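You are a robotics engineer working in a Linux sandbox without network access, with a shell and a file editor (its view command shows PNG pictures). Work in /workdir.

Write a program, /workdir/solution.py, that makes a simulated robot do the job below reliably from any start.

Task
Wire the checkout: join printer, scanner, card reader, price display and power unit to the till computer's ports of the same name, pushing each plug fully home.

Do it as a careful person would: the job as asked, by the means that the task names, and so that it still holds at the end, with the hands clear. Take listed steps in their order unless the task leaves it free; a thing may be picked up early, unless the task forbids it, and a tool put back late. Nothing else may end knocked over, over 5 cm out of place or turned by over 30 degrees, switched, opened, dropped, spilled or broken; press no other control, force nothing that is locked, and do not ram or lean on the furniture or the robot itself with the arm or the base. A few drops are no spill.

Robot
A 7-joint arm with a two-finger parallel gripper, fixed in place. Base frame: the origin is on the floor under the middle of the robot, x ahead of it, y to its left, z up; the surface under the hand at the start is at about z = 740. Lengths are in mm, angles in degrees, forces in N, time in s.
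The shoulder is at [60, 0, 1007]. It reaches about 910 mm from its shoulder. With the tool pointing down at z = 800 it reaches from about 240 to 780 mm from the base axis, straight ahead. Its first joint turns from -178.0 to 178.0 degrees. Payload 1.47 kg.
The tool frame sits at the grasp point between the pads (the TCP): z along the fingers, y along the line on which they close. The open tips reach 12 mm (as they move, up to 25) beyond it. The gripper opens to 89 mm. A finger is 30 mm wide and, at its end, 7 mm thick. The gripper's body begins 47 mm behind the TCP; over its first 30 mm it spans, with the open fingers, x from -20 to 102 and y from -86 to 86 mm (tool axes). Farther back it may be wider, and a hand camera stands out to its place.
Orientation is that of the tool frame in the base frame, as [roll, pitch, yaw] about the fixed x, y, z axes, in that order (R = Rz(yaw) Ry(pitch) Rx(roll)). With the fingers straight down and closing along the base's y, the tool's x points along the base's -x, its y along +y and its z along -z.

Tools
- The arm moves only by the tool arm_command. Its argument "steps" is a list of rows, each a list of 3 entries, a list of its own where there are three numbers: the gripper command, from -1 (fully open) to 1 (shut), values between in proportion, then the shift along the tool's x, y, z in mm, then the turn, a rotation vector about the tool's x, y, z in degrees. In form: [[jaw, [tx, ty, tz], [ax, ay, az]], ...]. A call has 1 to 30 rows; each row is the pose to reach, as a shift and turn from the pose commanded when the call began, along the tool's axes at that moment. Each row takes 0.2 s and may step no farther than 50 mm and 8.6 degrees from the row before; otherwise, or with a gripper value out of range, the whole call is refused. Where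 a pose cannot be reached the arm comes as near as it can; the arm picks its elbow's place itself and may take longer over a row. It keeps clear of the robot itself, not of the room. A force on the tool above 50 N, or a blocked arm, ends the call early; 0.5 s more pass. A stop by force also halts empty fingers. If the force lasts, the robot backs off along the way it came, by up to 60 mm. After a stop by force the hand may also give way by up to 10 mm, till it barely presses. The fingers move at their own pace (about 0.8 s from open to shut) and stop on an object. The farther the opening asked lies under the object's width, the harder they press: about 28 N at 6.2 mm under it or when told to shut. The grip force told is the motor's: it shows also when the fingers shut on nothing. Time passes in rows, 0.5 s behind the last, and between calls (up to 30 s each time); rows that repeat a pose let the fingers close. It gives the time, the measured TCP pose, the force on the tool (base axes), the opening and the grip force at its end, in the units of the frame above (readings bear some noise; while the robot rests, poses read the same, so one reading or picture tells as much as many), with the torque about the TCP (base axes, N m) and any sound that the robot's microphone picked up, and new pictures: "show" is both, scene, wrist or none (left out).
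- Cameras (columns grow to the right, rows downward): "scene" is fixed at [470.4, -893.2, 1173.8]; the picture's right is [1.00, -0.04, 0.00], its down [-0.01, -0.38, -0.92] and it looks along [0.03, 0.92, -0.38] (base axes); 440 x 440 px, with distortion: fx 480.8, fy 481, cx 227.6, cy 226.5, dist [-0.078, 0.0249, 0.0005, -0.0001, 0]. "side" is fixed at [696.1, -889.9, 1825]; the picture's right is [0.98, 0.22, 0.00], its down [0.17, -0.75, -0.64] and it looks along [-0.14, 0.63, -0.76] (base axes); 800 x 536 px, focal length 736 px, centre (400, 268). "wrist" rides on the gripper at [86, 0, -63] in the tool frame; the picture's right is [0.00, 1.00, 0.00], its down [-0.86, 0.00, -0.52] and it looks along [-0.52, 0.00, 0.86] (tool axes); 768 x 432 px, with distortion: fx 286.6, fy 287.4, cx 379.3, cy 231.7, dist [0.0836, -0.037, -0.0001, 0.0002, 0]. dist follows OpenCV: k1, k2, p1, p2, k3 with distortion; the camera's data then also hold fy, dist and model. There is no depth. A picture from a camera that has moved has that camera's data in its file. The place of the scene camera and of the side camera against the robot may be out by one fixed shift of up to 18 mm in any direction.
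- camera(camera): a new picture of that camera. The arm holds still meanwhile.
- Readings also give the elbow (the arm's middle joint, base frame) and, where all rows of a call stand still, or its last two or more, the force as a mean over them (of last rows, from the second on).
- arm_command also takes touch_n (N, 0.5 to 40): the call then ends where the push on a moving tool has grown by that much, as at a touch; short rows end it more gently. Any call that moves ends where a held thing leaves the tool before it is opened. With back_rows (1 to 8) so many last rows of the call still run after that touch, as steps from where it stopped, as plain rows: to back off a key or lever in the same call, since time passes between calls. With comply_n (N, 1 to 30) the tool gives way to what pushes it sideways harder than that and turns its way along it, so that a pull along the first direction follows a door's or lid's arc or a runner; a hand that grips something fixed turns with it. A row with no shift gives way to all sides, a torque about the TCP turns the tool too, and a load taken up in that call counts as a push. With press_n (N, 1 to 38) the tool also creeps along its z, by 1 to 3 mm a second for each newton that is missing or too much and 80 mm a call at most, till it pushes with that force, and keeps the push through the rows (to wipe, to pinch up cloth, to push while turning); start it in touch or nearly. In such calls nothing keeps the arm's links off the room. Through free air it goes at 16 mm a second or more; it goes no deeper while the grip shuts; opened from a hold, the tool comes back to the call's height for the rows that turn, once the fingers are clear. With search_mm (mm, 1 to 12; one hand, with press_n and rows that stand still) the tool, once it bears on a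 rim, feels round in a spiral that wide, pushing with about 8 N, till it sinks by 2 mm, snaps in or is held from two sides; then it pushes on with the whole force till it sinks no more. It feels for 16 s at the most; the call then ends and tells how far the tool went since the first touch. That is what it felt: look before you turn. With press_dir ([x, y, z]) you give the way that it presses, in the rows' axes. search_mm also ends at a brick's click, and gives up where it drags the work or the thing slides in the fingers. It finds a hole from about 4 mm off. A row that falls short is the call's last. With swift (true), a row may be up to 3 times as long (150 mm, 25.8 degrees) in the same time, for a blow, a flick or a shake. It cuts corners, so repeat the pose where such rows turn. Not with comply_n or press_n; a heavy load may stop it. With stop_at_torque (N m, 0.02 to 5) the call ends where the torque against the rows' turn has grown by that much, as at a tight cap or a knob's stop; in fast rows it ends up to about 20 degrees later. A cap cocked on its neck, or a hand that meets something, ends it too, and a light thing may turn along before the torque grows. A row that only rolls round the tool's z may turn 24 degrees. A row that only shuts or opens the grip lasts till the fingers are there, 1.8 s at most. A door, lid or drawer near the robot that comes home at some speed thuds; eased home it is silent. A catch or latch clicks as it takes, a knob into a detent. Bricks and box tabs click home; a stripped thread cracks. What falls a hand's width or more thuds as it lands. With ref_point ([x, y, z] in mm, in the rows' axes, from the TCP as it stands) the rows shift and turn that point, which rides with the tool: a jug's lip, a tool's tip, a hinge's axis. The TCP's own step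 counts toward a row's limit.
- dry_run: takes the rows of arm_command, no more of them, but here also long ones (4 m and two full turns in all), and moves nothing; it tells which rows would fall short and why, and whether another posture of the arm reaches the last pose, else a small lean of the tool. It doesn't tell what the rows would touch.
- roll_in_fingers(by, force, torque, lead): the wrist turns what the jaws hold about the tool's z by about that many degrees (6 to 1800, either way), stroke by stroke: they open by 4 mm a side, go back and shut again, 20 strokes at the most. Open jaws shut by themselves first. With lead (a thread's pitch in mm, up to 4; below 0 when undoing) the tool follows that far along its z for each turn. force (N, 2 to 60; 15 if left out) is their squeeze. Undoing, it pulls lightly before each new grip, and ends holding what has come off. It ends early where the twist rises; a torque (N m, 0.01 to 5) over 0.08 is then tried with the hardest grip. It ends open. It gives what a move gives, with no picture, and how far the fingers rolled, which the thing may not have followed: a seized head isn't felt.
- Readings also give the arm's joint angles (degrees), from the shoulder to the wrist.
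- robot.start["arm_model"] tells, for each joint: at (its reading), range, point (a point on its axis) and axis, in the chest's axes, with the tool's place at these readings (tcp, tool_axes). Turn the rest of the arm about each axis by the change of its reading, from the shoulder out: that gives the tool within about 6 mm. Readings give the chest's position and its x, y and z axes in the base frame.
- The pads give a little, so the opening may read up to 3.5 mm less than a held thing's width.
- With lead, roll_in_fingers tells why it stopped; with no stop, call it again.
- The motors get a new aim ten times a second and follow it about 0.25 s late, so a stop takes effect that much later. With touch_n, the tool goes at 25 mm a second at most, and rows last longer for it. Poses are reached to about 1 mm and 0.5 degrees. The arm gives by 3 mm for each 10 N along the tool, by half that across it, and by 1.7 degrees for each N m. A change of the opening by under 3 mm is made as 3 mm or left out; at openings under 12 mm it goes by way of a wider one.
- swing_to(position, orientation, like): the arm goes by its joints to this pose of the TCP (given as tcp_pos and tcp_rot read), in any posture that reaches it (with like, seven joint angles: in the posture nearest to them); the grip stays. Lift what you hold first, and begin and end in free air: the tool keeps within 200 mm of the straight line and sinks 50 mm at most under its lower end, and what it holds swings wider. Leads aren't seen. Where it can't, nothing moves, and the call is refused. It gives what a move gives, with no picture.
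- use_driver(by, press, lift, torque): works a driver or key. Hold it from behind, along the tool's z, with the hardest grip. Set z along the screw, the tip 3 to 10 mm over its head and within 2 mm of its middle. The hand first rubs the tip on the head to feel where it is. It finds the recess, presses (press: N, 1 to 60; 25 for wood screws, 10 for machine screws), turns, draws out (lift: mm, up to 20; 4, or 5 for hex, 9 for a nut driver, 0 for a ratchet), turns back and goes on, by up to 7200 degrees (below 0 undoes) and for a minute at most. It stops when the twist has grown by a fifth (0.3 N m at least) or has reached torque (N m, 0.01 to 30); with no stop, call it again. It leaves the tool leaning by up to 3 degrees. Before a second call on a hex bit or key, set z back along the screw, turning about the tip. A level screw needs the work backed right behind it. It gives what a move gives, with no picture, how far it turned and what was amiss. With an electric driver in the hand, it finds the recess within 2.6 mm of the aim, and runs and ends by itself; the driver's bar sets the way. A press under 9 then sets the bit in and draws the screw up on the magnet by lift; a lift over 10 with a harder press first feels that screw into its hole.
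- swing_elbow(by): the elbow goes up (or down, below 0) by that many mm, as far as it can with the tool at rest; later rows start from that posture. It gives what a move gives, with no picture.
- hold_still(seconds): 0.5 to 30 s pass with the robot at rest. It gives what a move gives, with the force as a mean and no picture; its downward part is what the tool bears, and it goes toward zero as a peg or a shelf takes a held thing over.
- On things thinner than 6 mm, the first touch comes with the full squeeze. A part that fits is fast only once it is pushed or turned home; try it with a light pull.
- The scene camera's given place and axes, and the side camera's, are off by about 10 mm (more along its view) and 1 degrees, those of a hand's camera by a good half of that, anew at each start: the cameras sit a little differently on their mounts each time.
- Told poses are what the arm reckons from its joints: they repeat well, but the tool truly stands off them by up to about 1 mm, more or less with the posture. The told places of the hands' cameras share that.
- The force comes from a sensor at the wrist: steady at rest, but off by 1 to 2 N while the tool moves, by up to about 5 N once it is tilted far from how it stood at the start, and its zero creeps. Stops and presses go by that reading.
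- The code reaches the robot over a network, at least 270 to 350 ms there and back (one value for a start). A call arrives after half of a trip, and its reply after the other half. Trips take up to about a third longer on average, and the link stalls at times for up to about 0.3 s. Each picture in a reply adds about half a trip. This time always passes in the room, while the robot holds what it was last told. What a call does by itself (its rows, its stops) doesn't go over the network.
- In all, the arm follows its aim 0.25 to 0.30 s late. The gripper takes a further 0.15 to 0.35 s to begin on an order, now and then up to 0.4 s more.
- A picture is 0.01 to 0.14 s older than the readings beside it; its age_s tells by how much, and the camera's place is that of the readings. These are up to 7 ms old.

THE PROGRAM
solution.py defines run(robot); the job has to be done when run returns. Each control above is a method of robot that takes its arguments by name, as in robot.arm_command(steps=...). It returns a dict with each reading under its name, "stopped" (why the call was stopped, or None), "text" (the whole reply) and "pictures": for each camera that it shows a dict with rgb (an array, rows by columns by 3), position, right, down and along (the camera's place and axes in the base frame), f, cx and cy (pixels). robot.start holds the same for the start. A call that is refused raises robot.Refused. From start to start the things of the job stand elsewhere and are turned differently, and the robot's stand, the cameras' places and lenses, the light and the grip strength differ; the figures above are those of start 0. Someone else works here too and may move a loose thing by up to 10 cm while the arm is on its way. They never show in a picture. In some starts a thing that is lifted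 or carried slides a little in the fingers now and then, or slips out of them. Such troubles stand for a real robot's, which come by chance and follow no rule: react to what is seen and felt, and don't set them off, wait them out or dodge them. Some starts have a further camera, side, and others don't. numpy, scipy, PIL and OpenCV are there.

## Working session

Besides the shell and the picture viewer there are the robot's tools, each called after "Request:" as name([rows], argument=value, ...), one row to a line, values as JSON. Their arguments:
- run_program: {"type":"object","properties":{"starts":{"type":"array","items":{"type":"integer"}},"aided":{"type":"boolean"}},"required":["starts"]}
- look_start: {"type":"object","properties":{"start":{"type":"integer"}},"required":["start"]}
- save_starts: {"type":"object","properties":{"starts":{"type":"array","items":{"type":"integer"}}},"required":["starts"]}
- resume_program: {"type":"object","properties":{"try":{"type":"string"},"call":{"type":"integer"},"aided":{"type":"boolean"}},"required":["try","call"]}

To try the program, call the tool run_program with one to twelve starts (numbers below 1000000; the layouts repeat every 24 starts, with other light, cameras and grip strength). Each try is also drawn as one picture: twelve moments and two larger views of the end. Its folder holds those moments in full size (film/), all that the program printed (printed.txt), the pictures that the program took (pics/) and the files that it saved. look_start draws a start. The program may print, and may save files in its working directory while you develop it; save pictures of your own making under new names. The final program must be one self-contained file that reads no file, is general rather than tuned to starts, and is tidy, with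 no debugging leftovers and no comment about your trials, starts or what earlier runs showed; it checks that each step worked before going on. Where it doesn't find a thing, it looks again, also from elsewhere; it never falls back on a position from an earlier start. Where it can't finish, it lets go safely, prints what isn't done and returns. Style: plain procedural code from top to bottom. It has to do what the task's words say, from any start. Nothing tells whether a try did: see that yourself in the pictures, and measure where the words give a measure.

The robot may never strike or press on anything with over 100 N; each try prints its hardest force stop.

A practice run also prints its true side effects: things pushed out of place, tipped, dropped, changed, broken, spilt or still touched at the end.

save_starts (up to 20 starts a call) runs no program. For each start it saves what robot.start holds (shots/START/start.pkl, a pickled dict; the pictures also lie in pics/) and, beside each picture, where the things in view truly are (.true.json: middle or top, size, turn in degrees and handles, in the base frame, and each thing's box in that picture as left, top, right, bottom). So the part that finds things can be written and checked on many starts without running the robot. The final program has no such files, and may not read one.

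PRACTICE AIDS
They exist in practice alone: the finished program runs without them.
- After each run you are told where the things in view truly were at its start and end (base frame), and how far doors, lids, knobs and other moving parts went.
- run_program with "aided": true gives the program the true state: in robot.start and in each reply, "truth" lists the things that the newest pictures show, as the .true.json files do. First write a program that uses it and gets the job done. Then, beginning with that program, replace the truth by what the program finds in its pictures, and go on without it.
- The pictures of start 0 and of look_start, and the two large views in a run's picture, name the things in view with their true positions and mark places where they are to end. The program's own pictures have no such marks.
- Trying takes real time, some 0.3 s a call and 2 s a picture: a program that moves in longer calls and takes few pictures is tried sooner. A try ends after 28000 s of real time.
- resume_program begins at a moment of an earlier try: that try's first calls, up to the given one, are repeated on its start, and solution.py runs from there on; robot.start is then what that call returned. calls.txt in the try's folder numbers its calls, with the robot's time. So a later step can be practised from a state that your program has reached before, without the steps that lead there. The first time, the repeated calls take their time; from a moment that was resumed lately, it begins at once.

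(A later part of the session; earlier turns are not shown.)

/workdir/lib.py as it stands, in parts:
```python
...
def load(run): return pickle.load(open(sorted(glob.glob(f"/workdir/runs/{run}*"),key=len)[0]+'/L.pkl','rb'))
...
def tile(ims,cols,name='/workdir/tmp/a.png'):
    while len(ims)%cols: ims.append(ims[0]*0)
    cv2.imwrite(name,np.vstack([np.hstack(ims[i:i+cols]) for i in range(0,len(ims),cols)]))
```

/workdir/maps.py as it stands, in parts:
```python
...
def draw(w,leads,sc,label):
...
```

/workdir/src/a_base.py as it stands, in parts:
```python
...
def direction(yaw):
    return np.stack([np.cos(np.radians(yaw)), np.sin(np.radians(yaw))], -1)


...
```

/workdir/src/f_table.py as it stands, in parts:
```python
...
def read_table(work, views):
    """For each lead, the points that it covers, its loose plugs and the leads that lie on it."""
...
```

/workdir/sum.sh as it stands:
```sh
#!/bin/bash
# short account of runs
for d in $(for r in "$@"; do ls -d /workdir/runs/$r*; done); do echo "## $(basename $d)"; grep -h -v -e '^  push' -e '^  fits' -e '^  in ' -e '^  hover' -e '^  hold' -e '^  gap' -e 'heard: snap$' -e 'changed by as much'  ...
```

```bash
cd /workdir && cat src/i_job.py devlog.py lib.py maps.py mont.py t_ins.py t_plan.py
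```

```text
HOME_GAP = 3.2
CORD_MM = 395.0


def final_loop(work, colour):
    """Points along the loop in which this lead will lie between its ports."""
    right, left = (port["place"][1] for port in ports_of(work, colour))
    depth = np.sqrt(max(228 ** 2 - (left - right) ** 2 / 4, 100 ** 2))
    angles = np.radians(np.arange(0, 181, 3))
    return np.c_[work["face_x"] - depth * np.sin(angles), (right + left) / 2 + (left - right) / 2 * np.cos(angles)]


def next_end(work, leads, colour):
    """The plug to take next, with its yaw counted the way that leaves no curl, its port, and the other loose plug."""
    ports, plugs = open_ports(work, colour), [plug.copy() for plug in leads[colour]["plugs"]]
    if len(plugs) != len(ports):
        return None, None, None
    if len(ports) == 1:
        plugs[0][3] = nearest_turn(plugs[0][3], -80 if ports[0] is ports_of(work, colour)[0] else 80)
        return plugs[0], ports[0], None
    yaw = yaw_of((plugs[0][:2] + plugs[1][:2]) / 2 - leads[colour]["cord"].mean(0))
    plugs.sort(key=lambda plug: plug[:2] @ direction(yaw + 90))
    costs = []
    for first, side in ((0, -1), (1, 1)):
        plugs[first][3] = nearest_turn(plugs[first][3], yaw + 40 * side)
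        apart = seat_of(ports[first]) - plugs[1 - first][:3]
        costs.append(np.linalg.norm(apart) + 20 * max(0, 55 - side * apart[1]))
    first = int(np.argmin(costs))
    return plugs[first], ports[first], plugs[1 - first]


def dragged_points(work, leads, colour):
    """Points over which this lead's second plug slides while the first is brought to its port."""
    _, port, second = next_end(work, leads, colour)
    if second is None:
        return np.zeros((0, 2))
    way = seat_of(port)[:2] - second[:2]
    return second[:2] + np.outer(np.arange(0, np.linalg.norm(way) - CORD_MM + 30, 10), direction(yaw_of(way)))


def in_the_way(work, leads, colour):
    """The loose leads that have to be moved before this one is plugged in."""
    loose = [other for other in HOLE if len(open_ports(work, other)) == 2 and len(leads[other]["cord"]) > 40 and work["drags"][other] < 6]
    found = set(leads[colour]["under"])
    for other in set(loose) - {colour}:
        cord = leads[other]["cord"]
        if (np.sum(distance_to([final_loop(work, colour)], cord) < 18) > 8
                or np.sum(distance_to([dragged_points(work, leads, colour)], cord) < 28) > 8):
            found.add(other)
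    for _ in range(3):
        found &= set(loose)
        found |= {top for other in found for top in leads[other]["under"]}
    return [other for other in loose if other in found]


def next_lead(work, leads):
    """The lead to go on with, and the lead that has to be moved first, if any."""
    options = []
    for colour in HOLE:
        missing = len(open_ports(work, colour))
        if missing:
            blockers = in_the_way(work, leads, colour)
            cost = len(blockers) + 4 * missing + 0.8 * (missing - len(leads[colour]["plugs"])) + 0.6 * work["misses"][colour]
            cost += 0.01 * len(dragged_points(work, leads, colour)) - 0.7 * (colour == work["target"])
            options.append((cost, colour, blockers))
    _, work["target"], blockers = min(options)
    return work["target"], min(blockers, default=None, key=lambda other: (
        len(set(leads[other]["under"]) & set(blockers)), work["drags"][other], leads[other]["cord"][:, 0].min()))


def free_spot(work, leads, colour, near):
    """A place close to near where a plug can be put down clear of the other leads."""
    spots = near[:2] + np.array([(x, y) for x in np.arange(-120, 81, 10.0) for y in np.arange(-70, 71, 10.0)])
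    merit = np.minimum(distance_to(clutter(work, leads, colour), spots), 35) - 0.15 * np.linalg.norm(spots - near[:2], axis=1)
    merit -= np.maximum(spots[:, 0] - work["face_x"] + 70, 0) + np.maximum(440 - np.linalg.norm(spots, axis=1), 0)
    for port in ports_of(work, colour):
        merit -= port["done"] * np.maximum(np.linalg.norm(spots - port["place"][:2], axis=1) - 340, 0)
    return np.r_[spots[np.argmax(merit)], LYING_Z]


def plug_in(work, leads, plug, port):
    """One attempt at bringing this plug home in this port, by way of a put-down where the wrist can't do it in one go."""
    colour, above = port["colour"], seat_of(port, 30) + [0, 0, 32]
    spot = free_spot(work, leads, colour, plug[:3] + (above - plug[:3]) * min(1, 50 / np.linalg.norm(above - plug[:3])))
    for middle, yaw, direct in ((above, 0.0, True), (spot, yaw_of(spot), False), (spot, plug[3] / 2, False)):
        plan = plan_grip(work, plug, middle, yaw, port if direct else None)
        if plan:
            break
    say('plan', colour, plug[:4], port['place'][1], direct, plan)
    taken = take_plug(work, colour, plug, *plan) if plan else None
    if taken is None:
        return
    plug, hold = taken
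    if port["gap"] is not None:
        move(work, [shifted(work["aim"], x=-20)], pace=3)
        plug, port["gap"] = held_plug(work, hold), None
        work["heard"] = work["heard"].replace("pop", "")
    reply = move(work, carry_path(work, hold, plug, middle, yaw), pace=22, show="wrist")
    if not is_holding(work):
        let_go(work)
        return
    if reply["stopped"]:
        plug = held_plug(work, hold)
        middle, yaw = free_spot(work, leads, colour, plug), plug[3]
    elif direct:
        now = measure_hold(work, colour, hold)
        say('  hold', hold[0], hold[1], now[0], now[1], held_plug(work, now)[[0, 1, 2, 4]], truth(work, colour, held_plug(work, now)))
        if 5 < now[1] < 40 and room_ahead(work, tool_for(now, seat_of(port))) > -1:
            port["done"] = push_home(work, port, now)
            if port["done"] or not is_holding(work):
                picture = let_go(work)
                gap = gap_at(work, picture, port) if picture else None
                work["doubt"] |= gap is None or gap > HOME_GAP or not port["done"]
                port["gap"] = None if port["done"] else gap
                return
            move(work, [shifted(work["aim"], x=-30), tool_for(now, middle)], pace=6)
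        middle = free_spot(work, leads, colour, seat_of(port, 60))
    put_down(work, hold, middle, yaw)


def check_ports(work):
    """Looks closely at every port that holds a plug, and reopens those whose plug is not home."""
    work["heard"], work["doubt"] = "", False
    ports = [port for port in work["ports"][::work["side"]] if port["done"] or port["gap"] is not None]
    while ports:
        group = [port for port in ports if abs(port["place"][1] - ports[0]["place"][1]) < 105]
        ports = ports[len(group):]
        for port in group:
            port["gap"] = None
        for yaw, distance in ((0, 165), (20, 150), (-20, 150)):
            picture = look_from(work, view_pose(work, np.mean([seat_of(port) for port in group], 0), yaw, 12, distance))
            for port in group[:] if picture else []:
                gap = gap_at(work, picture, port)
                port["gap"] = port["gap"] if gap is None else gap
                if port["done"] and gap is not None and gap < HOME_GAP:
                    port["gap"] = None
                    group = [other for other in group if other is not port]
            if not group:
                break
        for port in group:
            say('  reopened', port['colour'], port['place'][1], port['gap'])
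            port["done"] = False


def next_step(work):
    """Looks at the table and does the one thing that is due: clears the way, or works on one end of a lead."""
    views = table_pictures(work, (0, 90, -90)[work["stalls"] % 3])
    if not views:
        work["stalls"] += 1
        return
    leads = read_table(work, views)
    note_step(work, leads, views)
    for port in work["ports"]:
        if port["gap"] is not None:
            plug_in(work, leads, np.r_[seat_of(port, port["gap"]), 0, 0, 0], port)
            work["doubt"] |= port["gap"] is not None
            return
    colour, blocker = next_lead(work, leads)
    if blocker:
        work["drags"][blocker] += 1
        move_lead(work, leads, blocker, colour)
        return
    plug, port, _ = next_end(work, leads, colour)
    work["misses"][colour] += 1
    work["stalls"] = work["stalls"] + 1 if port is None else 0
    if work["misses"][colour] % 3 == 0:
        tug_end(work, leads, colour, plug)
    elif port:
        plug_in(work, leads, plug, port)
        work["misses"][colour] *= not port["done"]


def wire_up(work):
    work.update(drags=dict.fromkeys(HOLE, 0), misses=dict.fromkeys(HOLE, 0), stalls=0, missed=[], target=None, doubt=False)
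    for _ in range(30):
        next_step(work)
        if "pop" in work["heard"] or work["doubt"] or all(port["done"] for port in work["ports"]):
            check_ports(work)
        if all(port["done"] for port in work["ports"]):
            return


def run(robot):
    robot = Spy(robot)
    work = restore(robot) if RESUME else begin(robot)
    try:
        if RESUME or find_ports(work):
            note_ports(work)
            wire_up(work)
        travel(work, (np.array([450, 0, 1000.0]), hand_axes(work["side"] * 10, 0)))
    finally:
        save(work)
import pickle, numpy as np, time, os, json
OUT=open('log.txt','w'); L=[]; STEPS=[]; T0=time.time(); SP=[]
def say(*a):
    OUT.write(' '.join(np.array2string(np.round(x,1),suppress_small=True,max_line_width=300,formatter={'float_kind':lambda v:'%g'%v}) if isinstance(x,np.ndarray) else ('%.2f'%x if isinstance(x,float) else str(x)) for x in a)+'\n'); OUT.flush()
KNOWN=('clock','tcp_pos','tcp_rot','contact_force','moment','grip_width','grasp_force','joint angles','elbow','chest position','chest axes',"joints allow a turn about the tool's z of",'mean force','stops so far','taken')
class Spy:
    def __init__(s,robot): s.r=robot; s.start=robot.start; s.Refused=robot.Refused; s.n=0; s.verbose=False; SP.append(s)
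    def __getattr__(s,name):
        f=getattr(s.r,name)
        def g(**kw):
            r=f(**kw); s.n+=1; L.append((name,kw,r))
            extra=[l.replace('; the commanded pose is now the measured one','')[:150] for l in r['text'].split('\n') if l.split(':')[0] not in KNOWN]
            if (extra or s.verbose) and 'tcp_pos' in r: say('  #%d'%s.n,r['tcp_pos'],'F',r['contact_force'],'w',r['grip_width'],*extra)
            return r
        return g
def slim(work): return pickle.loads(pickle.dumps({k:v for k,v in (work or {}).items() if k not in('robot','reply')}))
def save(work=None):
    say('end calls',len(L),'clock',max(r.get('clock',0) for _,_,r in L),'real %.0f cpu %.0f'%(time.time()-T0,time.process_time()),'done',''.join(p['colour'][0] if p['done'] else '-' for p in work['ports']))
    pickle.dump((L,slim(work),STEPS,SP[0].start.get('arm_model')),open('L.pkl','wb'))
def note_plan(*a): STEPS[-1][1]['plan']=a
def note_step(work,leads,views):
    STEPS.append((len(L),slim(work),leads)); STEPS[-1][1]['views']=views
    say('== step',len(STEPS),'call',len(L),' '.join(c[0]+':'+''.join('(%.0f,%.0f,%.0f)'%(p[0],p[1],p[3]) for p in l['plugs']) for c,l in leads.items() if l['plugs']),' '.join(t[0]+'/'+c[0] for c,l in leads.items() for t in l['under']))
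def note_ports(work):
    STEPS.append((len(L),slim(work),None))
    say('ports',len(L),work['mount'],np.array([p['place'] for p in work['ports']]).mean(0),np.array([p['place'][1] for p in work['ports']]).round())
def truth(work,colour,near):
    T=[t for t in work['reply'].get('truth',[]) if t['name']==colour+' plug']
    if not T: return ''
    t=min(T,key=lambda t:np.linalg.norm(near[:3]-t['centre'])); return np.r_[t['centre'],(t['yaw']+270)%360-180,t['tilt']-90]
RESUME=json.load(open('/workdir/resume.json')) if os.path.exists('/workdir/resume.json') else None
def restore(robot):
    D=pickle.load(open('/workdir/runs/%s/L.pkl'%RESUME['run'],'rb'))
    W=[w for n,w,l in D[2] if n==RESUME['call']][0] if len(D)>2 else dict(D[1],side=-1,ports=[dict(p,done=False) for p in D[1]['ports']])
    from scipy.spatial.transform import Rotation
    W.pop('views',0); W.pop('plan',0)
    W.update(robot=robot,reply=robot.start,aim=(np.array(robot.start['tcp_pos'],float),Rotation.from_euler('xyz',robot.start['tcp_rot'],degrees=True).as_matrix()),heard='')
    return W
import glob,pickle,cv2,numpy as np
def say(*a): pass
def truth(*a): return ''
def note_plan(*a): pass
for f in sorted(glob.glob('/workdir/src/[a-z]_*.py')): exec(open(f).read())
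def load(run): return pickle.load(open(sorted(glob.glob(f"/workdir/runs/{run}*"),key=len)[0]+'/L.pkl','rb'))
def true_plug(r,near):
    T=[t for t in r.get('truth',[]) if t['name'].endswith(' plug')]
    if not T: return None,None
    t=min(T,key=lambda t:np.linalg.norm(near[:3]-t['centre'])); return t['name'].split()[0],np.r_[t['centre'],(t['yaw']+270)%360-180,t['tilt']-90]
def tile(ims,cols,name='/workdir/tmp/a.png'):
    while len(ims)%cols: ims.append(ims[0]*0)
    cv2.imwrite(name,np.vstack([np.hstack(ims[i:i+cols]) for i in range(0,len(ims),cols)]))
from lib import *
import sys
def draw(w,leads,sc,label):
    y1,y0=w['ports'][-1]['place'][1]+190,w['ports'][0]['place'][1]-120
    ys=np.arange(y1,y0,-1/sc); xs=np.arange(735,205,-1/sc)
    pts=plane_points(np.array([0,0,745.]),[0,1,0],[1,0,0],ys,xs); im=np.zeros(pts.shape,np.uint8)
    for p,lo,hi in w['views']:
        part=sample(p['rgb'],project(p,w['mount'],pts)); m=(pts[...,0]>=lo[0])&(pts[...,0]<hi[0]+(50 if hi[0]>600 else 0))&(pts[...,1]>=lo[1])&(pts[...,1]<hi[1])
        im[m]=np.clip(part[m]*(150/np.median(part[m][:,0])),0,255)
    im=im[...,::-1].copy(); px=lambda q:(int((y1-q[1])*sc),int((735-q[0])*sc))
    for c,l in leads.items():
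        for p in l['plugs']: cv2.line(im,px(p),px(p[:2]+30*direction(p[3])),(255,0,255),1)
    if 'plan' in w:
        for q in w['plan'][0]: cv2.circle(im,px(q),1,(0,0,0),-1)
        for k in (0,1): cv2.polylines(im,[np.array([px(q) for q in w['plan'][1][:,k]])],False,(255,255,0),1)
    cv2.putText(im,label,(4,im.shape[0]-6),0,0.5,(255,255,0),2); return im
if __name__=='__main__':
    sc=float(sys.argv[1]); cols=int(sys.argv[2]); ims=[]
    for a in sys.argv[3:]:
        run,_,sel=a.partition(':'); S=load(run)[2]
        ks=[int(k) for k in sel.split(',')] if sel else range(2,len(S)+1)
        ims+=[draw(S[k-1][1],S[k-1][2],sc,run.split('start')[-1]+':%d'%k) for k in ks if k<=len(S)]
    h=min(i.shape[1] for i in ims); tile([i[:,:h] for i in ims],cols)
import sys,pickle,cv2,numpy as np
run=sys.argv[1]; sc=float(sys.argv[2]); cols=int(sys.argv[3])
import glob; L,W=pickle.load(open(glob.glob(f'runs/{run}*')[0]+'/L.pkl','rb'))[:2]
have=[i+1 for i,(n,kw,r) in enumerate(L) if 'wrist' in r.get('pictures',{})]
if len(sys.argv)==4: print(have); sys.exit()
if sys.argv[4]=='high':
    lo,hi=(int(a) for a in sys.argv[5:7])
    ks=[k for k in have if lo<=k<=hi and L[k-1][2]['pictures']['wrist']['position'][2]>1000]
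else: ks=[min(have,key=lambda h:abs(h-int(a))) for a in sys.argv[4:]]
ims=[]
for k in ks:
    im=np.ascontiguousarray(L[k-1][2]['pictures']['wrist']['rgb'][::-1,::-1,::-1]); im=cv2.resize(im,None,fx=sc,fy=sc,interpolation=cv2.INTER_AREA)
    cv2.putText(im,str(k),(4,im.shape[0]-6),0,0.6,(255,255,0),2); ims.append(im)
while len(ims)%cols: ims.append(ims[0]*0)
cv2.imwrite('tmp/a.png',np.vstack([np.hstack(ims[i:i+cols]) for i in range(0,len(ims),cols)]))
import sys,re,glob
for d in sorted(sum([glob.glob(f'runs/{a}*') for a in sys.argv[1:]],[])):
    print(d, [l for l in open(d+'/log.txt') if l.startswith('ports')][0].strip()[:90])
    for blk in open(d+'/log.txt').read().split('== step')[1:]:
        if '  in ' not in blk: continue
        num=lambda s:[float(x) for x in re.findall(r'-?\d+\.?\d*',s)]
        col=re.search(r'plan (\w+)',blk).group(1)
        h=num(re.search(r'  hold (.*)',blk).group(1)); i=num(re.search(r'  in (.*)',blk).group(1))
        ps=[num(m) for m in re.findall(r'  push (.*)',blk)]
        g=re.findall(r'  gap \w+ (.*)',blk)
        err=[round(h[8+k]-h[12+k],1) for k in range(3)]+[round(h[11]-h[16])] if len(h)>12 else ''
        print(' ',blk.split()[0],col[0],'hy',h[5],'err',err,'in',i[0],i[3],'S' if 'first touch' in blk else '',' '.join('%g/%.0f'%(p[0],-p[3]) for p in ps[-4:]),'SNAP' if 'snap' in blk else 'NO',g[0][:14] if g else '')
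import lib,maps,sys,types,time
from lib import *
ims=[]
for run,step in [a.split(':') for a in sys.argv[1:]]:
    L,W,S,M=load(run); n,w,_=S[int(step)-1]
    if 'views' not in w:
        pics=[r['pictures']['wrist'] for _,_,r in L[n-5:n] if 'wrist' in r.get('pictures',{}) and r['pictures']['wrist']['position'][2]>1000][-2:]
        pics.sort(key=lambda p:p['position'][1]); mid=np.mean([p['position'][1] for p in pics])
        r,l=w['ports'][0]['place'][1]-150,w['ports'][-1]['place'][1]+200
        w['views']=[(pics[0],np.array([300,r]),np.array([700,mid])),(pics[1],np.array([300,mid]),np.array([700,l]))]
    w.pop('plan',0); w.setdefault('target',None)
    w['robot']=types.SimpleNamespace(start={'arm_model':M,'chest position':L[0][2]['chest position']})
    leads=read_table(w,w['views'])
    lib.say=print; lib.note_plan=lambda *a: w.update(plan=a); lib.drag_cord=lambda *a: True
    print(run,{c:in_the_way(w,leads,c) for c in HOLE if open_ports(w,c)})
    c,b=next_lead(w,leads); t=time.time()
    if b: move_lead(w,leads,b,c)
    ims.append(maps.draw(w,leads,0.5,run.split('start')[-1]+' '+c+' '+str(b)))
h=min(i.shape[1] for i in ims); tile([i[:,:h] for i in ims],2)
```

```bash
cd /workdir && ./sum.sh 017; python3 t_ins.py 017
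```

```text
## 017_start0
P18 [2] park-gw [3] w(564,-307,32)>-78 [4] w(624,-380,-49)>-323 [5] park-ry #101 [353.4, 496.9, 934.8] F [-0.3, -0.3, 0.5] w 32.30 stopped in row 6: the force on the tool passed its limit at 50 N (the readings are from after the stop) [6] y(655,-47,2)>-223 [7] y(661,44,27)>-32 [8] b(550,132,-28)>59 [9] b(600,213,-1)>288 [10] g(387,-99,14)>157 [11] g(443,-145,-110)>13 [12] plan red [300 329.7 746.5 -62.1] -420.53 False (15, 0, -1) [13] r(331,299,36)>-420 [14] r(473,-88,104)>-125 end calls 327 clock 646.90 real 626 cpu 33 done rwyrwygbgb 

## 017_start13
P18 [2] park-yb cord False 19.60 #31 [482.6, -559.9, 923.7] F [-0.1, -0.1, 0.2] w 31.60 REACH the arm is stretched; short by 37.0 mm and 0.0 degrees) [3] park-gw [4] park-rw [5] w(612,-282,-5)>-81 [6] w(608,-374,-43)>-324 [7] w(640,-325,-15)>-324 [8] g(388,-115,25)>153 [9] g(446,-149,-107)>9 [10] g(634,9,-1)>9 [11] [12] plan yellow [496.5 -549.1 746.5 -172.8] -225.30 False (0, 0, -1) #218 [500.2, -547.7, 925.9] F [-0.3, 0.3, -0.7] w 32.00 REACH the arm is stretched; short by 35.0 mm and 0.0 degrees) [13] park-yb [14] b(613,239,12)>55 [15] b(587,327,44)>282 [16] b(637,58,-20)>55 [17] plan red [310.9 285.1 746.5 -39.3] -421.70 False (15, 0, -1) [18] r(362,248,29)>-421 [19] r(457,-79,110)>-127 [20] tug-y [21] y(472,-172,40)>-225 [22] y(511,-90,53)>-35 [23] y(638,-35,4)>-35 [24] tug-y [25] y(574,-44,18)>-35 reopened green 9.77 None [26] plan green [704.7 -0.6 746.5 -196] 9.77 False None [27] [28] tug-g #539 [517.9, 13.6, 768.4] F [-0.5, 0.3, 0.1] w 2.80 heard: pop [29] g(611,-6,0)>9 reopened green 9.77 None [30] [31] plan green [712 -10.4 746.5 -187.4] 9.77 False None end calls 601 clock 1184.00 real 1121 cpu 55 done rwyrwy-bgb 

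## 017_start20
P18 [2] park-yb [3] b(625,114,4)>56 [4] park-wb cord False 20.00 [5] park-wb cord gone [6] park-wb cord gone [7] park-wb cord False 20.00 [8] park-wb cord gone [9] park-wb cord gone [10] b(608,209,11)>284 [11] park-rg [12] g(689,-137,-9)>154 [13] g(665,-199,-68)>10 [14] y(369,-64,48)>-35 [15] y(468,-149,-69)>-225 [16] w(560,-325,0)>-81 [17] plan white [573.4 -409.3 746.5 -71.1] -324.81 False (15, 0, -1) [18] w(607,-377,-44)>-324 [19] r(381,81,-9)>-421 [20] r(473,-99,104)>-127 end calls 376 clock 790.00 real 742 cpu 53 done rwyrwygbgb 

## 017_start5
P18 [2] park-bb [3] park-yb [4] b(411,486,-43)>486 #66 [674.8, 480.5, 788.3] F [-5.3, 1.1, -2.0] w 19.40 the tool went since the first touch: [1.2, -7.5, -6.5] [5] b(378,394,-104)>258 [6] park-wn [7] park-wn [8] park-wn [9] park-wb cord False 20.10 [10] park-wn [11] park-wb #151 [476.5, 461.8, 914.5] F [0.5, 0.2, -0.3] w 2.70 heard: pop reopened blue 258.15 None [12] b(456,551,5)>258 [13] plan blue [377.6 507.4 746.5 88.7] 486.41 False (15, 0, 1) [14] b(455,485,47)>486 [15] tug-b [16] b(564,452,15)>486 [17] b(635,489,-1)>486 [18] tug-b [19] b(564,454,21)>486 [20] b(637,489,1)>486 [21] tug-b [22] b(566,447,15)>486 [23] park-rg [24] g(654,30,1)>356 [25] g(638,1,-72)>211 [26] w(676,-116,-11)>119 [27] w(648,-202,-46)>-124 [28] y(417,268,15)>-24 [29] y(439,280,112)>165 [30] r(453,120,17)>-221 [31] r(466,100,104)>73 end calls 530 clock 1093.70 real 1007 cpu 87 done rwyrwygbg- 

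## 017_start6
P19 [2] park-yb [3] b(652,307,-31)>285 [4] b(602,224,-30)>57 [5] g(524,-50,33)>155 [6] g(577,-124,-13)>11 #121 [570.2, -122.4, 772.7] F [0.2, -0.9, 1.5] w 19.20 stopped in row 1: the force on the tool passed its limit at 50 N (the readings are from after the stop) #127 [685.4, 10.5, 800.3] F [-6.4, -0.6, 6.4] w 19.20 the tool went since the first touch: [4.6, -2.5, 1.2] [7] park-wn [8] park-wn [9] park-wg #171 [411.0, -10.9, 914.7] F [1.0, 0.0, -0.2] w 3.10 heard: pop, pop reopened blue 285.78 None reopened blue 57.87 None [10] park-bg [11] park-rg [12] g(567,131,-46)>11 [13] w(636,-318,-26)>-80 [14] w(595,-400,-54)>-324 [15] y(406,118,2)>-224 [16] y(454,85,107)>-34 [17] y(637,-33,3)>-34 [18] b(414,-122,88)>285 [19] b(476,63,-65)>57 [20] b(640,285,38)>285 [21] plan red [478.6 297.9 746.5 -22.5] -421.16 False (15, 0, -1) [22] r(494,249,17)>-421 [23] r(513,-62,108)>-126 end calls 490 clock 1011.00 real 1002 cpu 59 done rwyrwygbgb 

## 017_start8
P19 [2] park-yb [3] b(603,334,3)>285 [4] b(606,237,5)>57 [5] g(556,-53,-25)>155 [6] g(517,-141,-23)>10 [7] park-wr [8] plan red [693.4 -140.4 746.5 -153.2] -422.04 False None [9] plan red [693.7 -140 746.5 -153.7] -422.04 False None [10] tug-r [11] park-rw [12] w(471,-369,-12)>-81 [13] plan white [487.8 -415.4 746.5 -101.8] -325.30 False (15, 0, -1) [14] w(541,-374,-52)>-325 [15] y(431,109,9)>-225 [16] y(466,90,106)>-35 [17] r(419,-97,9)>-127 [18] plan red [374.4 -256 746.5 -115.6] -422.04 False (15, 0, -1) [19] r(421,-281,-47)>-422 end calls 368 clock 754.20 real 733 cpu 43 done rwyrwygbgb 

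runs/017_start0 ports 18 [-3.7 -5.1 -9.2 -0.1 0.3 -0.1] [712.4 -68.5 770.5] [-421 -324 -223 -125 -79 -33 1
  3 w hy 2.1 err [4.1, 1.5, -0.7, 3] in 3.3 -6.3  1.3/12 0.9/16 0.7/17 -3/11 SNAP -0.88 1.00 1.1
  4 w hy 2.0 err [3.7, 1.7, -0.4, 2] in 4.8 -7.0  1.1/15 0.9/17 0.5/21 -3.1/11 SNAP 0.45 0.93 1.08
  6 y hy 1.7 err [-1.8, 1.1, 0.5, -1] in 4.9 -1.3  4.7/12 4.2/14 3.8/16 -0.2/9 SNAP 0.27 0.51 0.92
  7 y hy 1.8 err [-1.5, 1.1, 0.8, 0] in 5.2 -0.7  5/13 5/15 5/15 0.8/10 SNAP -0.34 0.29 0.8
  8 b hy 2.0 err [3.3, 3.4, -0.5, 2] in 3.8 -6.3  1.8/12 1.5/13 0.9/15 -2.1/9 SNAP -1.09 0.49 0.9
  9 b hy 1.6 err [2.4, 3.0, -0.2, 0] in 4.2 -6.7  2.1/11 1.5/15 1.2/16 -2.6/9 SNAP -0.74 0.54 0.9
  10 g hy 2.4 err [3.3, 2.4, -0.3, 2] in 3.0 -8.1  1.2/13 0.8/15 -1.8/10 -3.2/13 SNAP -2.30 0.46 0.8
  11 g hy 2.0 err [2.1, 3.1, 0.0, 3] in 4.7 -8.5  2.4/15 2.1/17 1.8/19 -1.9/15 SNAP -1.29 0.37 0.8
  13 r hy 1.8 err [1.4, 1.5, -0.5, 0] in 5.3 -9.4  3.3/12 2.5/16 2.5/16 -1/10 SNAP 0.58 0.61 1.00
  14 r hy 1.8 err [-0.7, 1.7, 0.8, 1] in 5.6 -1.4  5.5/10 4.8/14 4.6/15 0.8/10 SNAP -0.40 0.54 0.9
runs/017_start13 ports 18 [2 -0.4 1.9 -0.2 -0.2 -0.2] [712.7 -71.6 772.6] [-422 -325 -225 -127 -82 -36 10 5
  5 w hy -0.5 err [5.3, -0.2, 0.0, 4] in 2.7 -3.1  -0.4/15 -0.7/18 -1/20 -4.8/15 SNAP -0.46 0.73 1.0
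  7 w hy -0.5 err [4.4, -0.7, 0.6, 2] in 3.6 -4.6  1.5/13 0.9/15 0.8/15 -3.2/10 SNAP 0.39 0.80 1.02
  8 g hy -0.3 err [3.4, -0.1, 0.3, 4] in 3.1 -6.1  1.1/13 0.5/16 0.3/19 -3.1/12 SNAP -1.89 0.54 0.9
  9 g hy -0.5 err [3.1, -1.8, -0.4, 1] in 5.7 -1.3  5.7/20 5.7/26 5.7/25 5.7/30 NO 
  10 g hy -0.4 err [3.4, -1.6, -0.7, 4] in 3.3 -7.1  0.4/23 -1.5/23 -2/25 -3.3/26 SNAP -0.95 0.49 0.9
  14 b hy -0.3 err [4.2, -1.5, -0.6, 1] in 5.1 -10.6  5.1/18 5.1/20 5.1/22 5.1/27 NO 
  15 b hy -0.5 err [3.7, -1.0, -0.4, 1] in 3.3 -4.8  1.3/10 0.8/12 0.5/15 -3.5/8 SNAP -1.37 0.54 0.9
  16 b hy -0.5 err [4.2, -1.6, -0.6, 2] in 5.3 -1.2  0.4/15 -0/18 -2.5/14 -3.7/16 SNAP -1.10 0.51 0.9
  18 r hy -0.5 err [2.7, -0.3, 1.5, 1] in 4.4 -6.2  2.4/13 2/13 1.6/15 -1.8/10 SNAP -0.59 0.61 1.0
  19 r hy -0.4 err [2.6, -0.2, 1.5, 2] in 3.4 -7.0  2.1/12 1.8/14 -0.5/11 -2.4/10 SNAP -1.44 0.59 0.9
  21 y hy -0.8 err [1.8, -0.9, 0.9, 1] in 3.7 -6.9  1.7/22 1.1/24 0.8/26 -2.7/20 SNAP -0.70 0.54 0.9
  22 y hy -0.5 err [1.7, -0.1, 0.5, 2] in 3.3 -7.2  1.2/20 1.2/23 0.8/25 0.8/27 NO 
  23 y hy -0.3 err [1.9, 0.3, 0.2, 2] in 3.3 -7.3  0.5/28 0.1/27 -0.2/29 -0.5/31 NO 
  25 y hy -0.7 err [1.4, -0.7, 0.5, 2] in 3.0 -5.1  0.7/26 0.4/29 0.1/30 -4.5/23 SNAP -1.08 0.54 0.9
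  29 g hy -0.3 err [4.8, -0.4, 0.0, 3] in 4.6 -1.7  0.1/16 -0.2/19 -0.7/22 -4.2/17 SNAP -2.20 0.51 0.9
runs/017_start20 ports 18 [0.4 -2.3 3.5 0.3 0.9 -0.3] [713 -70.9 771.8] [-422 -325 -225 -127 -81 -35 11 57 
  3 b hy -0.9 err [3.4, -1.3, 0.1, 2] in 3.9 -7.0  1.9/11 1.4/14 1/16 -2.5/9 SNAP -1.37 0.49 0.9
  10 b hy -0.9 err [5.1, -0.7, -0.3, 2] in 3.1 -4.7  0.7/14 0.5/14 0/16 -3.8/12 SNAP -1.09 0.54 0.9
  12 g hy -0.6 err [2.9, -0.7, 0.7, 2] in 4.2 -8.0  2.9/10 2.4/13 1.8/16 -1.7/9 SNAP -0.61 0.51 0.9
  13 g hy -1.0 err [2.8, -1.1, 2.1, 2] in 3.8 -9.0  3.2/11 2.9/13 2.1/16 -1.8/10 SNAP -1.80 0.59 0.9
  14 y hy -0.8 err [0.9, -0.2, 0.4, 1] in 3.5 -5.6  2.1/12 1.7/15 1.5/18 -2.5/12 SNAP -0.05 0.49 0.8
  15 y hy -0.6 err [1.3, -0.5, 0.8, 1] in 3.7 -4.5  1.7/13 1.3/16 1.3/16 -2.5/12 SNAP -1.03 0.54 0.9
  16 w hy -0.6 err [4.7, -0.5, -1.0, 3] in 5.0 -0.3  1/12 0.2/14 -2/12 -3.7/12 SNAP -0.47 0.90 1.0
  18 w hy -0.8 err [3.9, -0.3, 0.0, 2] in 3.5 -4.0  0.9/13 0.4/16 0.3/16 -3/9 SNAP -2.02 0.90 1.0
  19 r hy -0.6 err [2.8, -0.4, 0.7, 1] in 4.2 -7.1  2.1/13 1.9/13 1.4/15 -2.3/10 SNAP -6.53 0.51 1.0
  20 r hy -0.5 err [1.6, -0.5, 0.7, 2] in 4.5 -7.4  3.4/12 3/14 2.6/16 -1.4/10 SNAP -0.81 0.56 0.9
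runs/017_start5 ports 18 [-0.7 3.6 0.7 -0.6 0.4 0.5] [712.3 130.1 770.5] [-222 -125 -25 74 120 166 212 258
  4 b hy 0.2 err [1.5, 0.5, -0.7, -8] in 7.1 -0.5 S 5.5/22 5.5/21 5.5/25 5.7/27 NO 
  5 b hy 0.0 err [3.3, 0.3, -0.1, 0] in 3.7 -5.2  1.4/13 1.1/13 0.9/15 -3.1/9 SNAP -1.70 0.54 0.9
  12 b hy 0.1 err [2.2, 0.1, -1.1, 2] in 3.9 -6.4  2.2/11 1.4/14 1.4/14 -2.5/10 SNAP -0.95 0.54 0.9
  24 g hy 0.4 err [2.0, 0.5, -0.3, 2] in 4.6 -9.2  2.9/11 2.5/14 2.4/14 -1.7/10 SNAP -0.61 0.51 0.9
  25 g hy 0.2 err [1.6, 1.1, -0.3, 3] in 4.9 -8.1  2.6/13 2.1/15 1.9/17 -1.6/10 SNAP -1.24 0.54 0.9
  26 w hy 0.0 err [3.7, -0.1, -0.6, 2] in 3.7 -7.1  1.9/10 1.5/13 1.1/14 -2/9 SNAP -0.56 1.00 1.1
  27 w hy -0.2 err [1.6, 0.3, 0.2, 2] in 4.3 -8.9  3.6/12 3/13 -0/9 SNAP 0.17 1.00 1.26
  28 y hy 0.3 err [-0.1, 0.9, -0.1, 1] in 4.1 -9.4  3.4/12 2.8/15 2.6/16 -1.1/10 SNAP -0.42 0.54 0.9
  29 y hy 0.3 err [-1.3, -0.3, -1.1, 1] in 4.5 -0.9  4.3/13 3.9/15 1.6/11 -0.5/11 SNAP 0.61 0.41 0.93
  30 r hy 0.5 err [0.6, 0.6, -0.3, 0] in 4.8 -8.6  4.1/11 3.7/14 3.5/14 0.3/9 SNAP 0.94 0.76 1.08
  31 r hy 0.5 err [0.2, 0.1, 0.1, 1] in 4.5 -10.5  4.4/11 3.4/14 0.9/9 SNAP 0.83 0.73 1.02
runs/017_start6 ports 19 [0.2 5.2 -1.7 0.5 -0.5 -0] [712.1 -69.9 771.1] [-421 -324 -224 -126 -80 -34 12 58
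  3 b hy 0.6 err [3.5, 0.0, -1.0, 1] in 3.4 -6.9  1.3/12 1.1/14 0.7/15 -3.2/10 SNAP -1.08 0.54 0.9
  4 b hy 0.6 err [2.9, 0.6, -0.7, 0] in 3.4 -5.7  1.6/11 1.2/12 0.5/15 -3.2/8 SNAP -0.94 0.54 0.9
  5 g hy 0.5 err [2.9, 0.2, -1.1, 3] in 3.6 -6.3  0.7/23 -1.1/22 -1.4/23 -3.1/24 SNAP -1.19 0.61 0.9
  6 g hy 0.3 err [2.4, 1.2, 0.1, 0] in 6.5 -0.7 S 0.1/24 -1.4/24 -2.6/24 -2.9/27 NO 
  12 g hy 0.8 err [2.6, 1.2, 0.0, 2] in 3.4 -7.0  2.4/10 1.9/13 1.7/15 -2.2/9 SNAP -0.58 0.54 0.9
  13 w hy 0.8 err [4.1, 0.4, -0.6, 3] in 4.9 0.1  1.1/13 0.6/16 -2.2/13 -3.5/13 SNAP -1.23 0.95 1.1
  14 w hy 0.6 err [3.9, 0.3, -0.6, 2] in 3.6 -5.9  1.5/12 0.8/13 0.4/16 -2.7/9 SNAP -0.02 0.93 1.1
  15 y hy 0.4 err [-0.5, 1.1, -0.2, 1] in 4.1 -6.8  2.8/13 2.6/14 2/15 -1.5/9 SNAP -0.66 0.54 0.9
  17 y hy 0.6 err [-0.6, 0.9, -0.3, 1] in 4.4 -6.6  2.5/18 2/21 1.8/23 -2/16 SNAP -0.46 0.54 0.9
  19 b hy 0.3 err [3.6, 0.8, -0.9, 1] in 3.2 -4.4  1.5/10 0.8/13 0.5/14 -2.7/9 SNAP -1.62 0.54 0.9
  20 b hy 0.5 err [3.2, 0.2, -0.7, 1] in 4.0 -3.3  1.7/10 1.3/13 0.8/15 -2.1/9 SNAP -0.25 0.56 0.9
  22 r hy 0.7 err [0.4, 0.8, 0.5, 0] in 4.3 -8.5  3.4/12 3/14 2.9/14 -1/9 SNAP 0.01 0.76 1.08
  23 r hy 0.8 err [0.7, 0.9, 0.6, 1] in 3.9 -8.2  3.7/10 2.9/13 2.6/15 -0.6/8 SNAP -0.28 0.71 1.0
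runs/017_start8 ports 19 [5.4 0.4 -11.4 -0.1 -0.2 0.7] [713.5 -70.7 771.6] [-422 -325 -225 -127 -81 -35 11
  3 b hy -0.6 err [4.5, -0.6, 0.5, 1] in 4.1 -6.3  1.6/13 1.1/14 0.7/16 -3/10 SNAP -0.90 0.54 0.9
  4 b hy -0.7 err [4.8, -0.7, -0.2, 1] in 3.1 -5.3  1.6/9 1.3/11 0.7/14 -2.8/9 SNAP -0.41 0.54 0.9
  5 g hy -0.6 err [1.5, -0.8, 2.2, 1] in 5.0 1.9  4.3/12 3.9/13 3.4/15 0.1/9 SNAP -0.50 0.56 0.9
  6 g hy -1.1 err [3.4, -0.7, -0.1, 0] in 3.9 -9.7  2.6/10 2.1/13 1.5/14 -2.2/9 SNAP -0.71 0.63 0.9
  12 w hy -1.1 err [5.3, -1.1, -0.2, 2] in 3.4 -5.0  1/12 0.6/15 0.4/18 -3.6/10 SNAP -0.24 0.93 1.1
  14 w hy -0.7 err [5.2, -1.2, -0.5, 2] in 3.1 -4.8  0.7/12 0.6/13 0.1/15 -3.9/9 SNAP -0.71 0.98 1.1
  15 y hy -0.8 err [0.8, -0.7, 0.2, 0] in 4.1 -7.3  3.3/12 2.6/14 2.3/15 -1/9 SNAP -0.06 0.54 0.9
  16 y hy -0.9 err [0.2, -0.5, 0.6, 0] in 4.2 -8.2  3.7/10 3/13 2.6/15 -0.7/9 SNAP 0.82 0.51 0.92
  17 r hy -0.7 err [3.2, -0.8, -0.1, 1] in 6.3 -0.1  2.9/10 2.2/13 2/14 -1.2/9 SNAP -0.61 0.71 1.0
  19 r hy -0.7 err [3.5, -1.1, 0.8, 1] in 4.1 -4.5  1.9/10 1.7/12 1.2/14 -2.5/9 SNAP -0.79 0.71 1.0
```

```bash
cd /workdir && python3 maps.py 0.4 3 017_start5:2,3,4,5,6,7,8,9,10,11,12,13
```

```text
(no output)
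```

View /workdir/tmp/a.png

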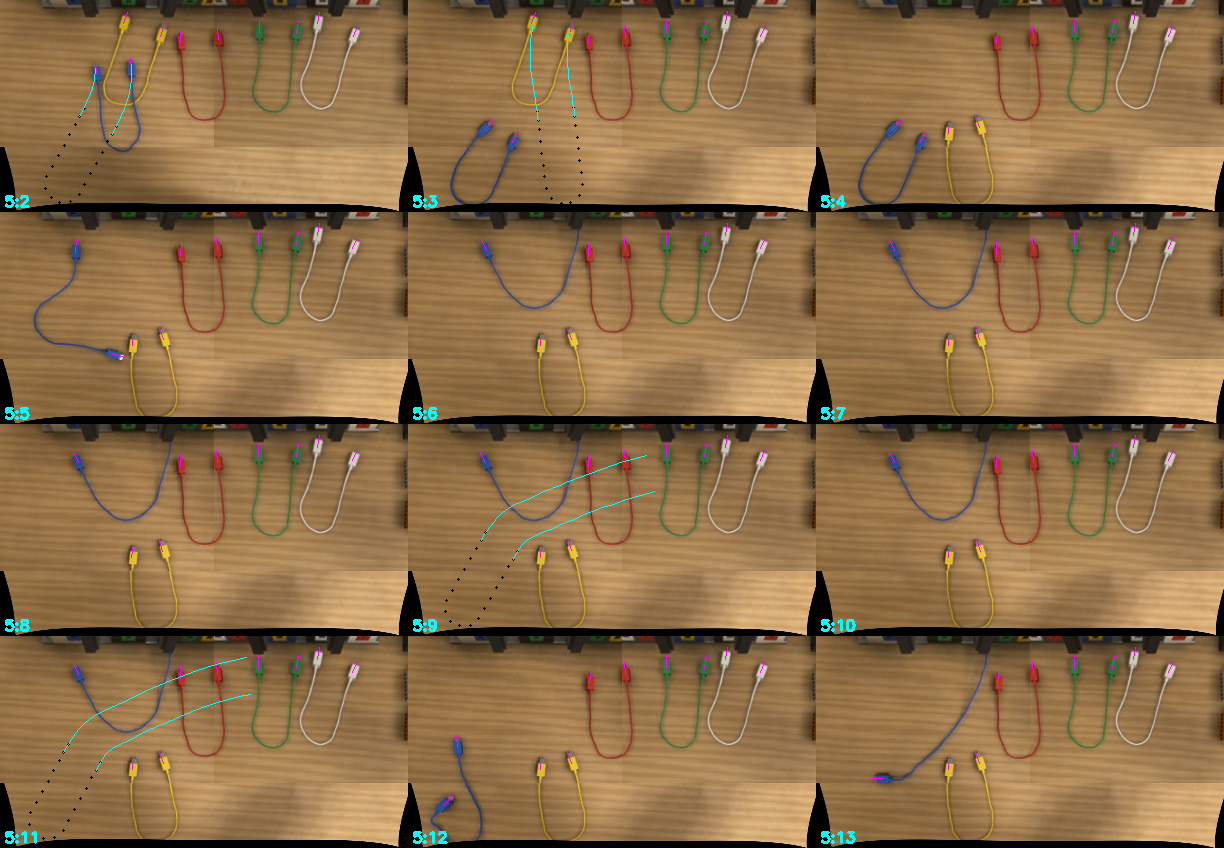

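```bash
cd /workdir && cat > t_cords.py <<'E'
import lib,maps,sys
from lib import *
COL={'blue':(255,120,0),'green':(0,255,0),'yellow':(0,255,255),'white':(255,0,255),'red':(0,0,255)}
sc=float(sys.argv[1]); cols=int(sys.argv[2]); ims=[]
for a in sys.argv[3:]:
    run,_,sel=a.partition(':'); S=load(run)[2]
    for k in ([int(k) for k in sel.split(',')] if sel else range(2,len(S)+1)):
        n,w,old=S[k-1]; w.pop('plan',0)
        leads=read_table(w,w['views']); im=maps.draw(w,leads,sc,run.split('start')[-1]+':%d'%k)
        y1=w['ports'][-1]['place'][1]+190; im=(im*0.6).astype(np.uint8)
        for c,P in [(COL[c],l['cord']) for c,l in leads.items()]+[((0,0,0),w['things'])]:
            for q in P:
                u,v=int((y1-q[1])*sc),int((735-q[0])*sc)
                if 0<=u<im.shape[1] and 0<=v<im.shape[0]: im[v,u]=c
        for c,l in leads.items():
            for p in l['plugs']: cv2.line(im,(int((y1-p[1])*sc),int((735-p[0])*sc)),(int((y1-p[1]-30*direction(p[3])[1])*sc),int((735-p[0]-30*direction(p[3])[0])*sc)),(255,255,255),1)
        ims.append(im)
h=min(i.shape[1] for i in ims); tile([i[:,:h] for i in ims],cols)
E
python3 t_cords.py 0.55 2 017_start5:6 017_start6:7 017_start20:4 017_start13:2,12,26
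```

```text
(no output)
```

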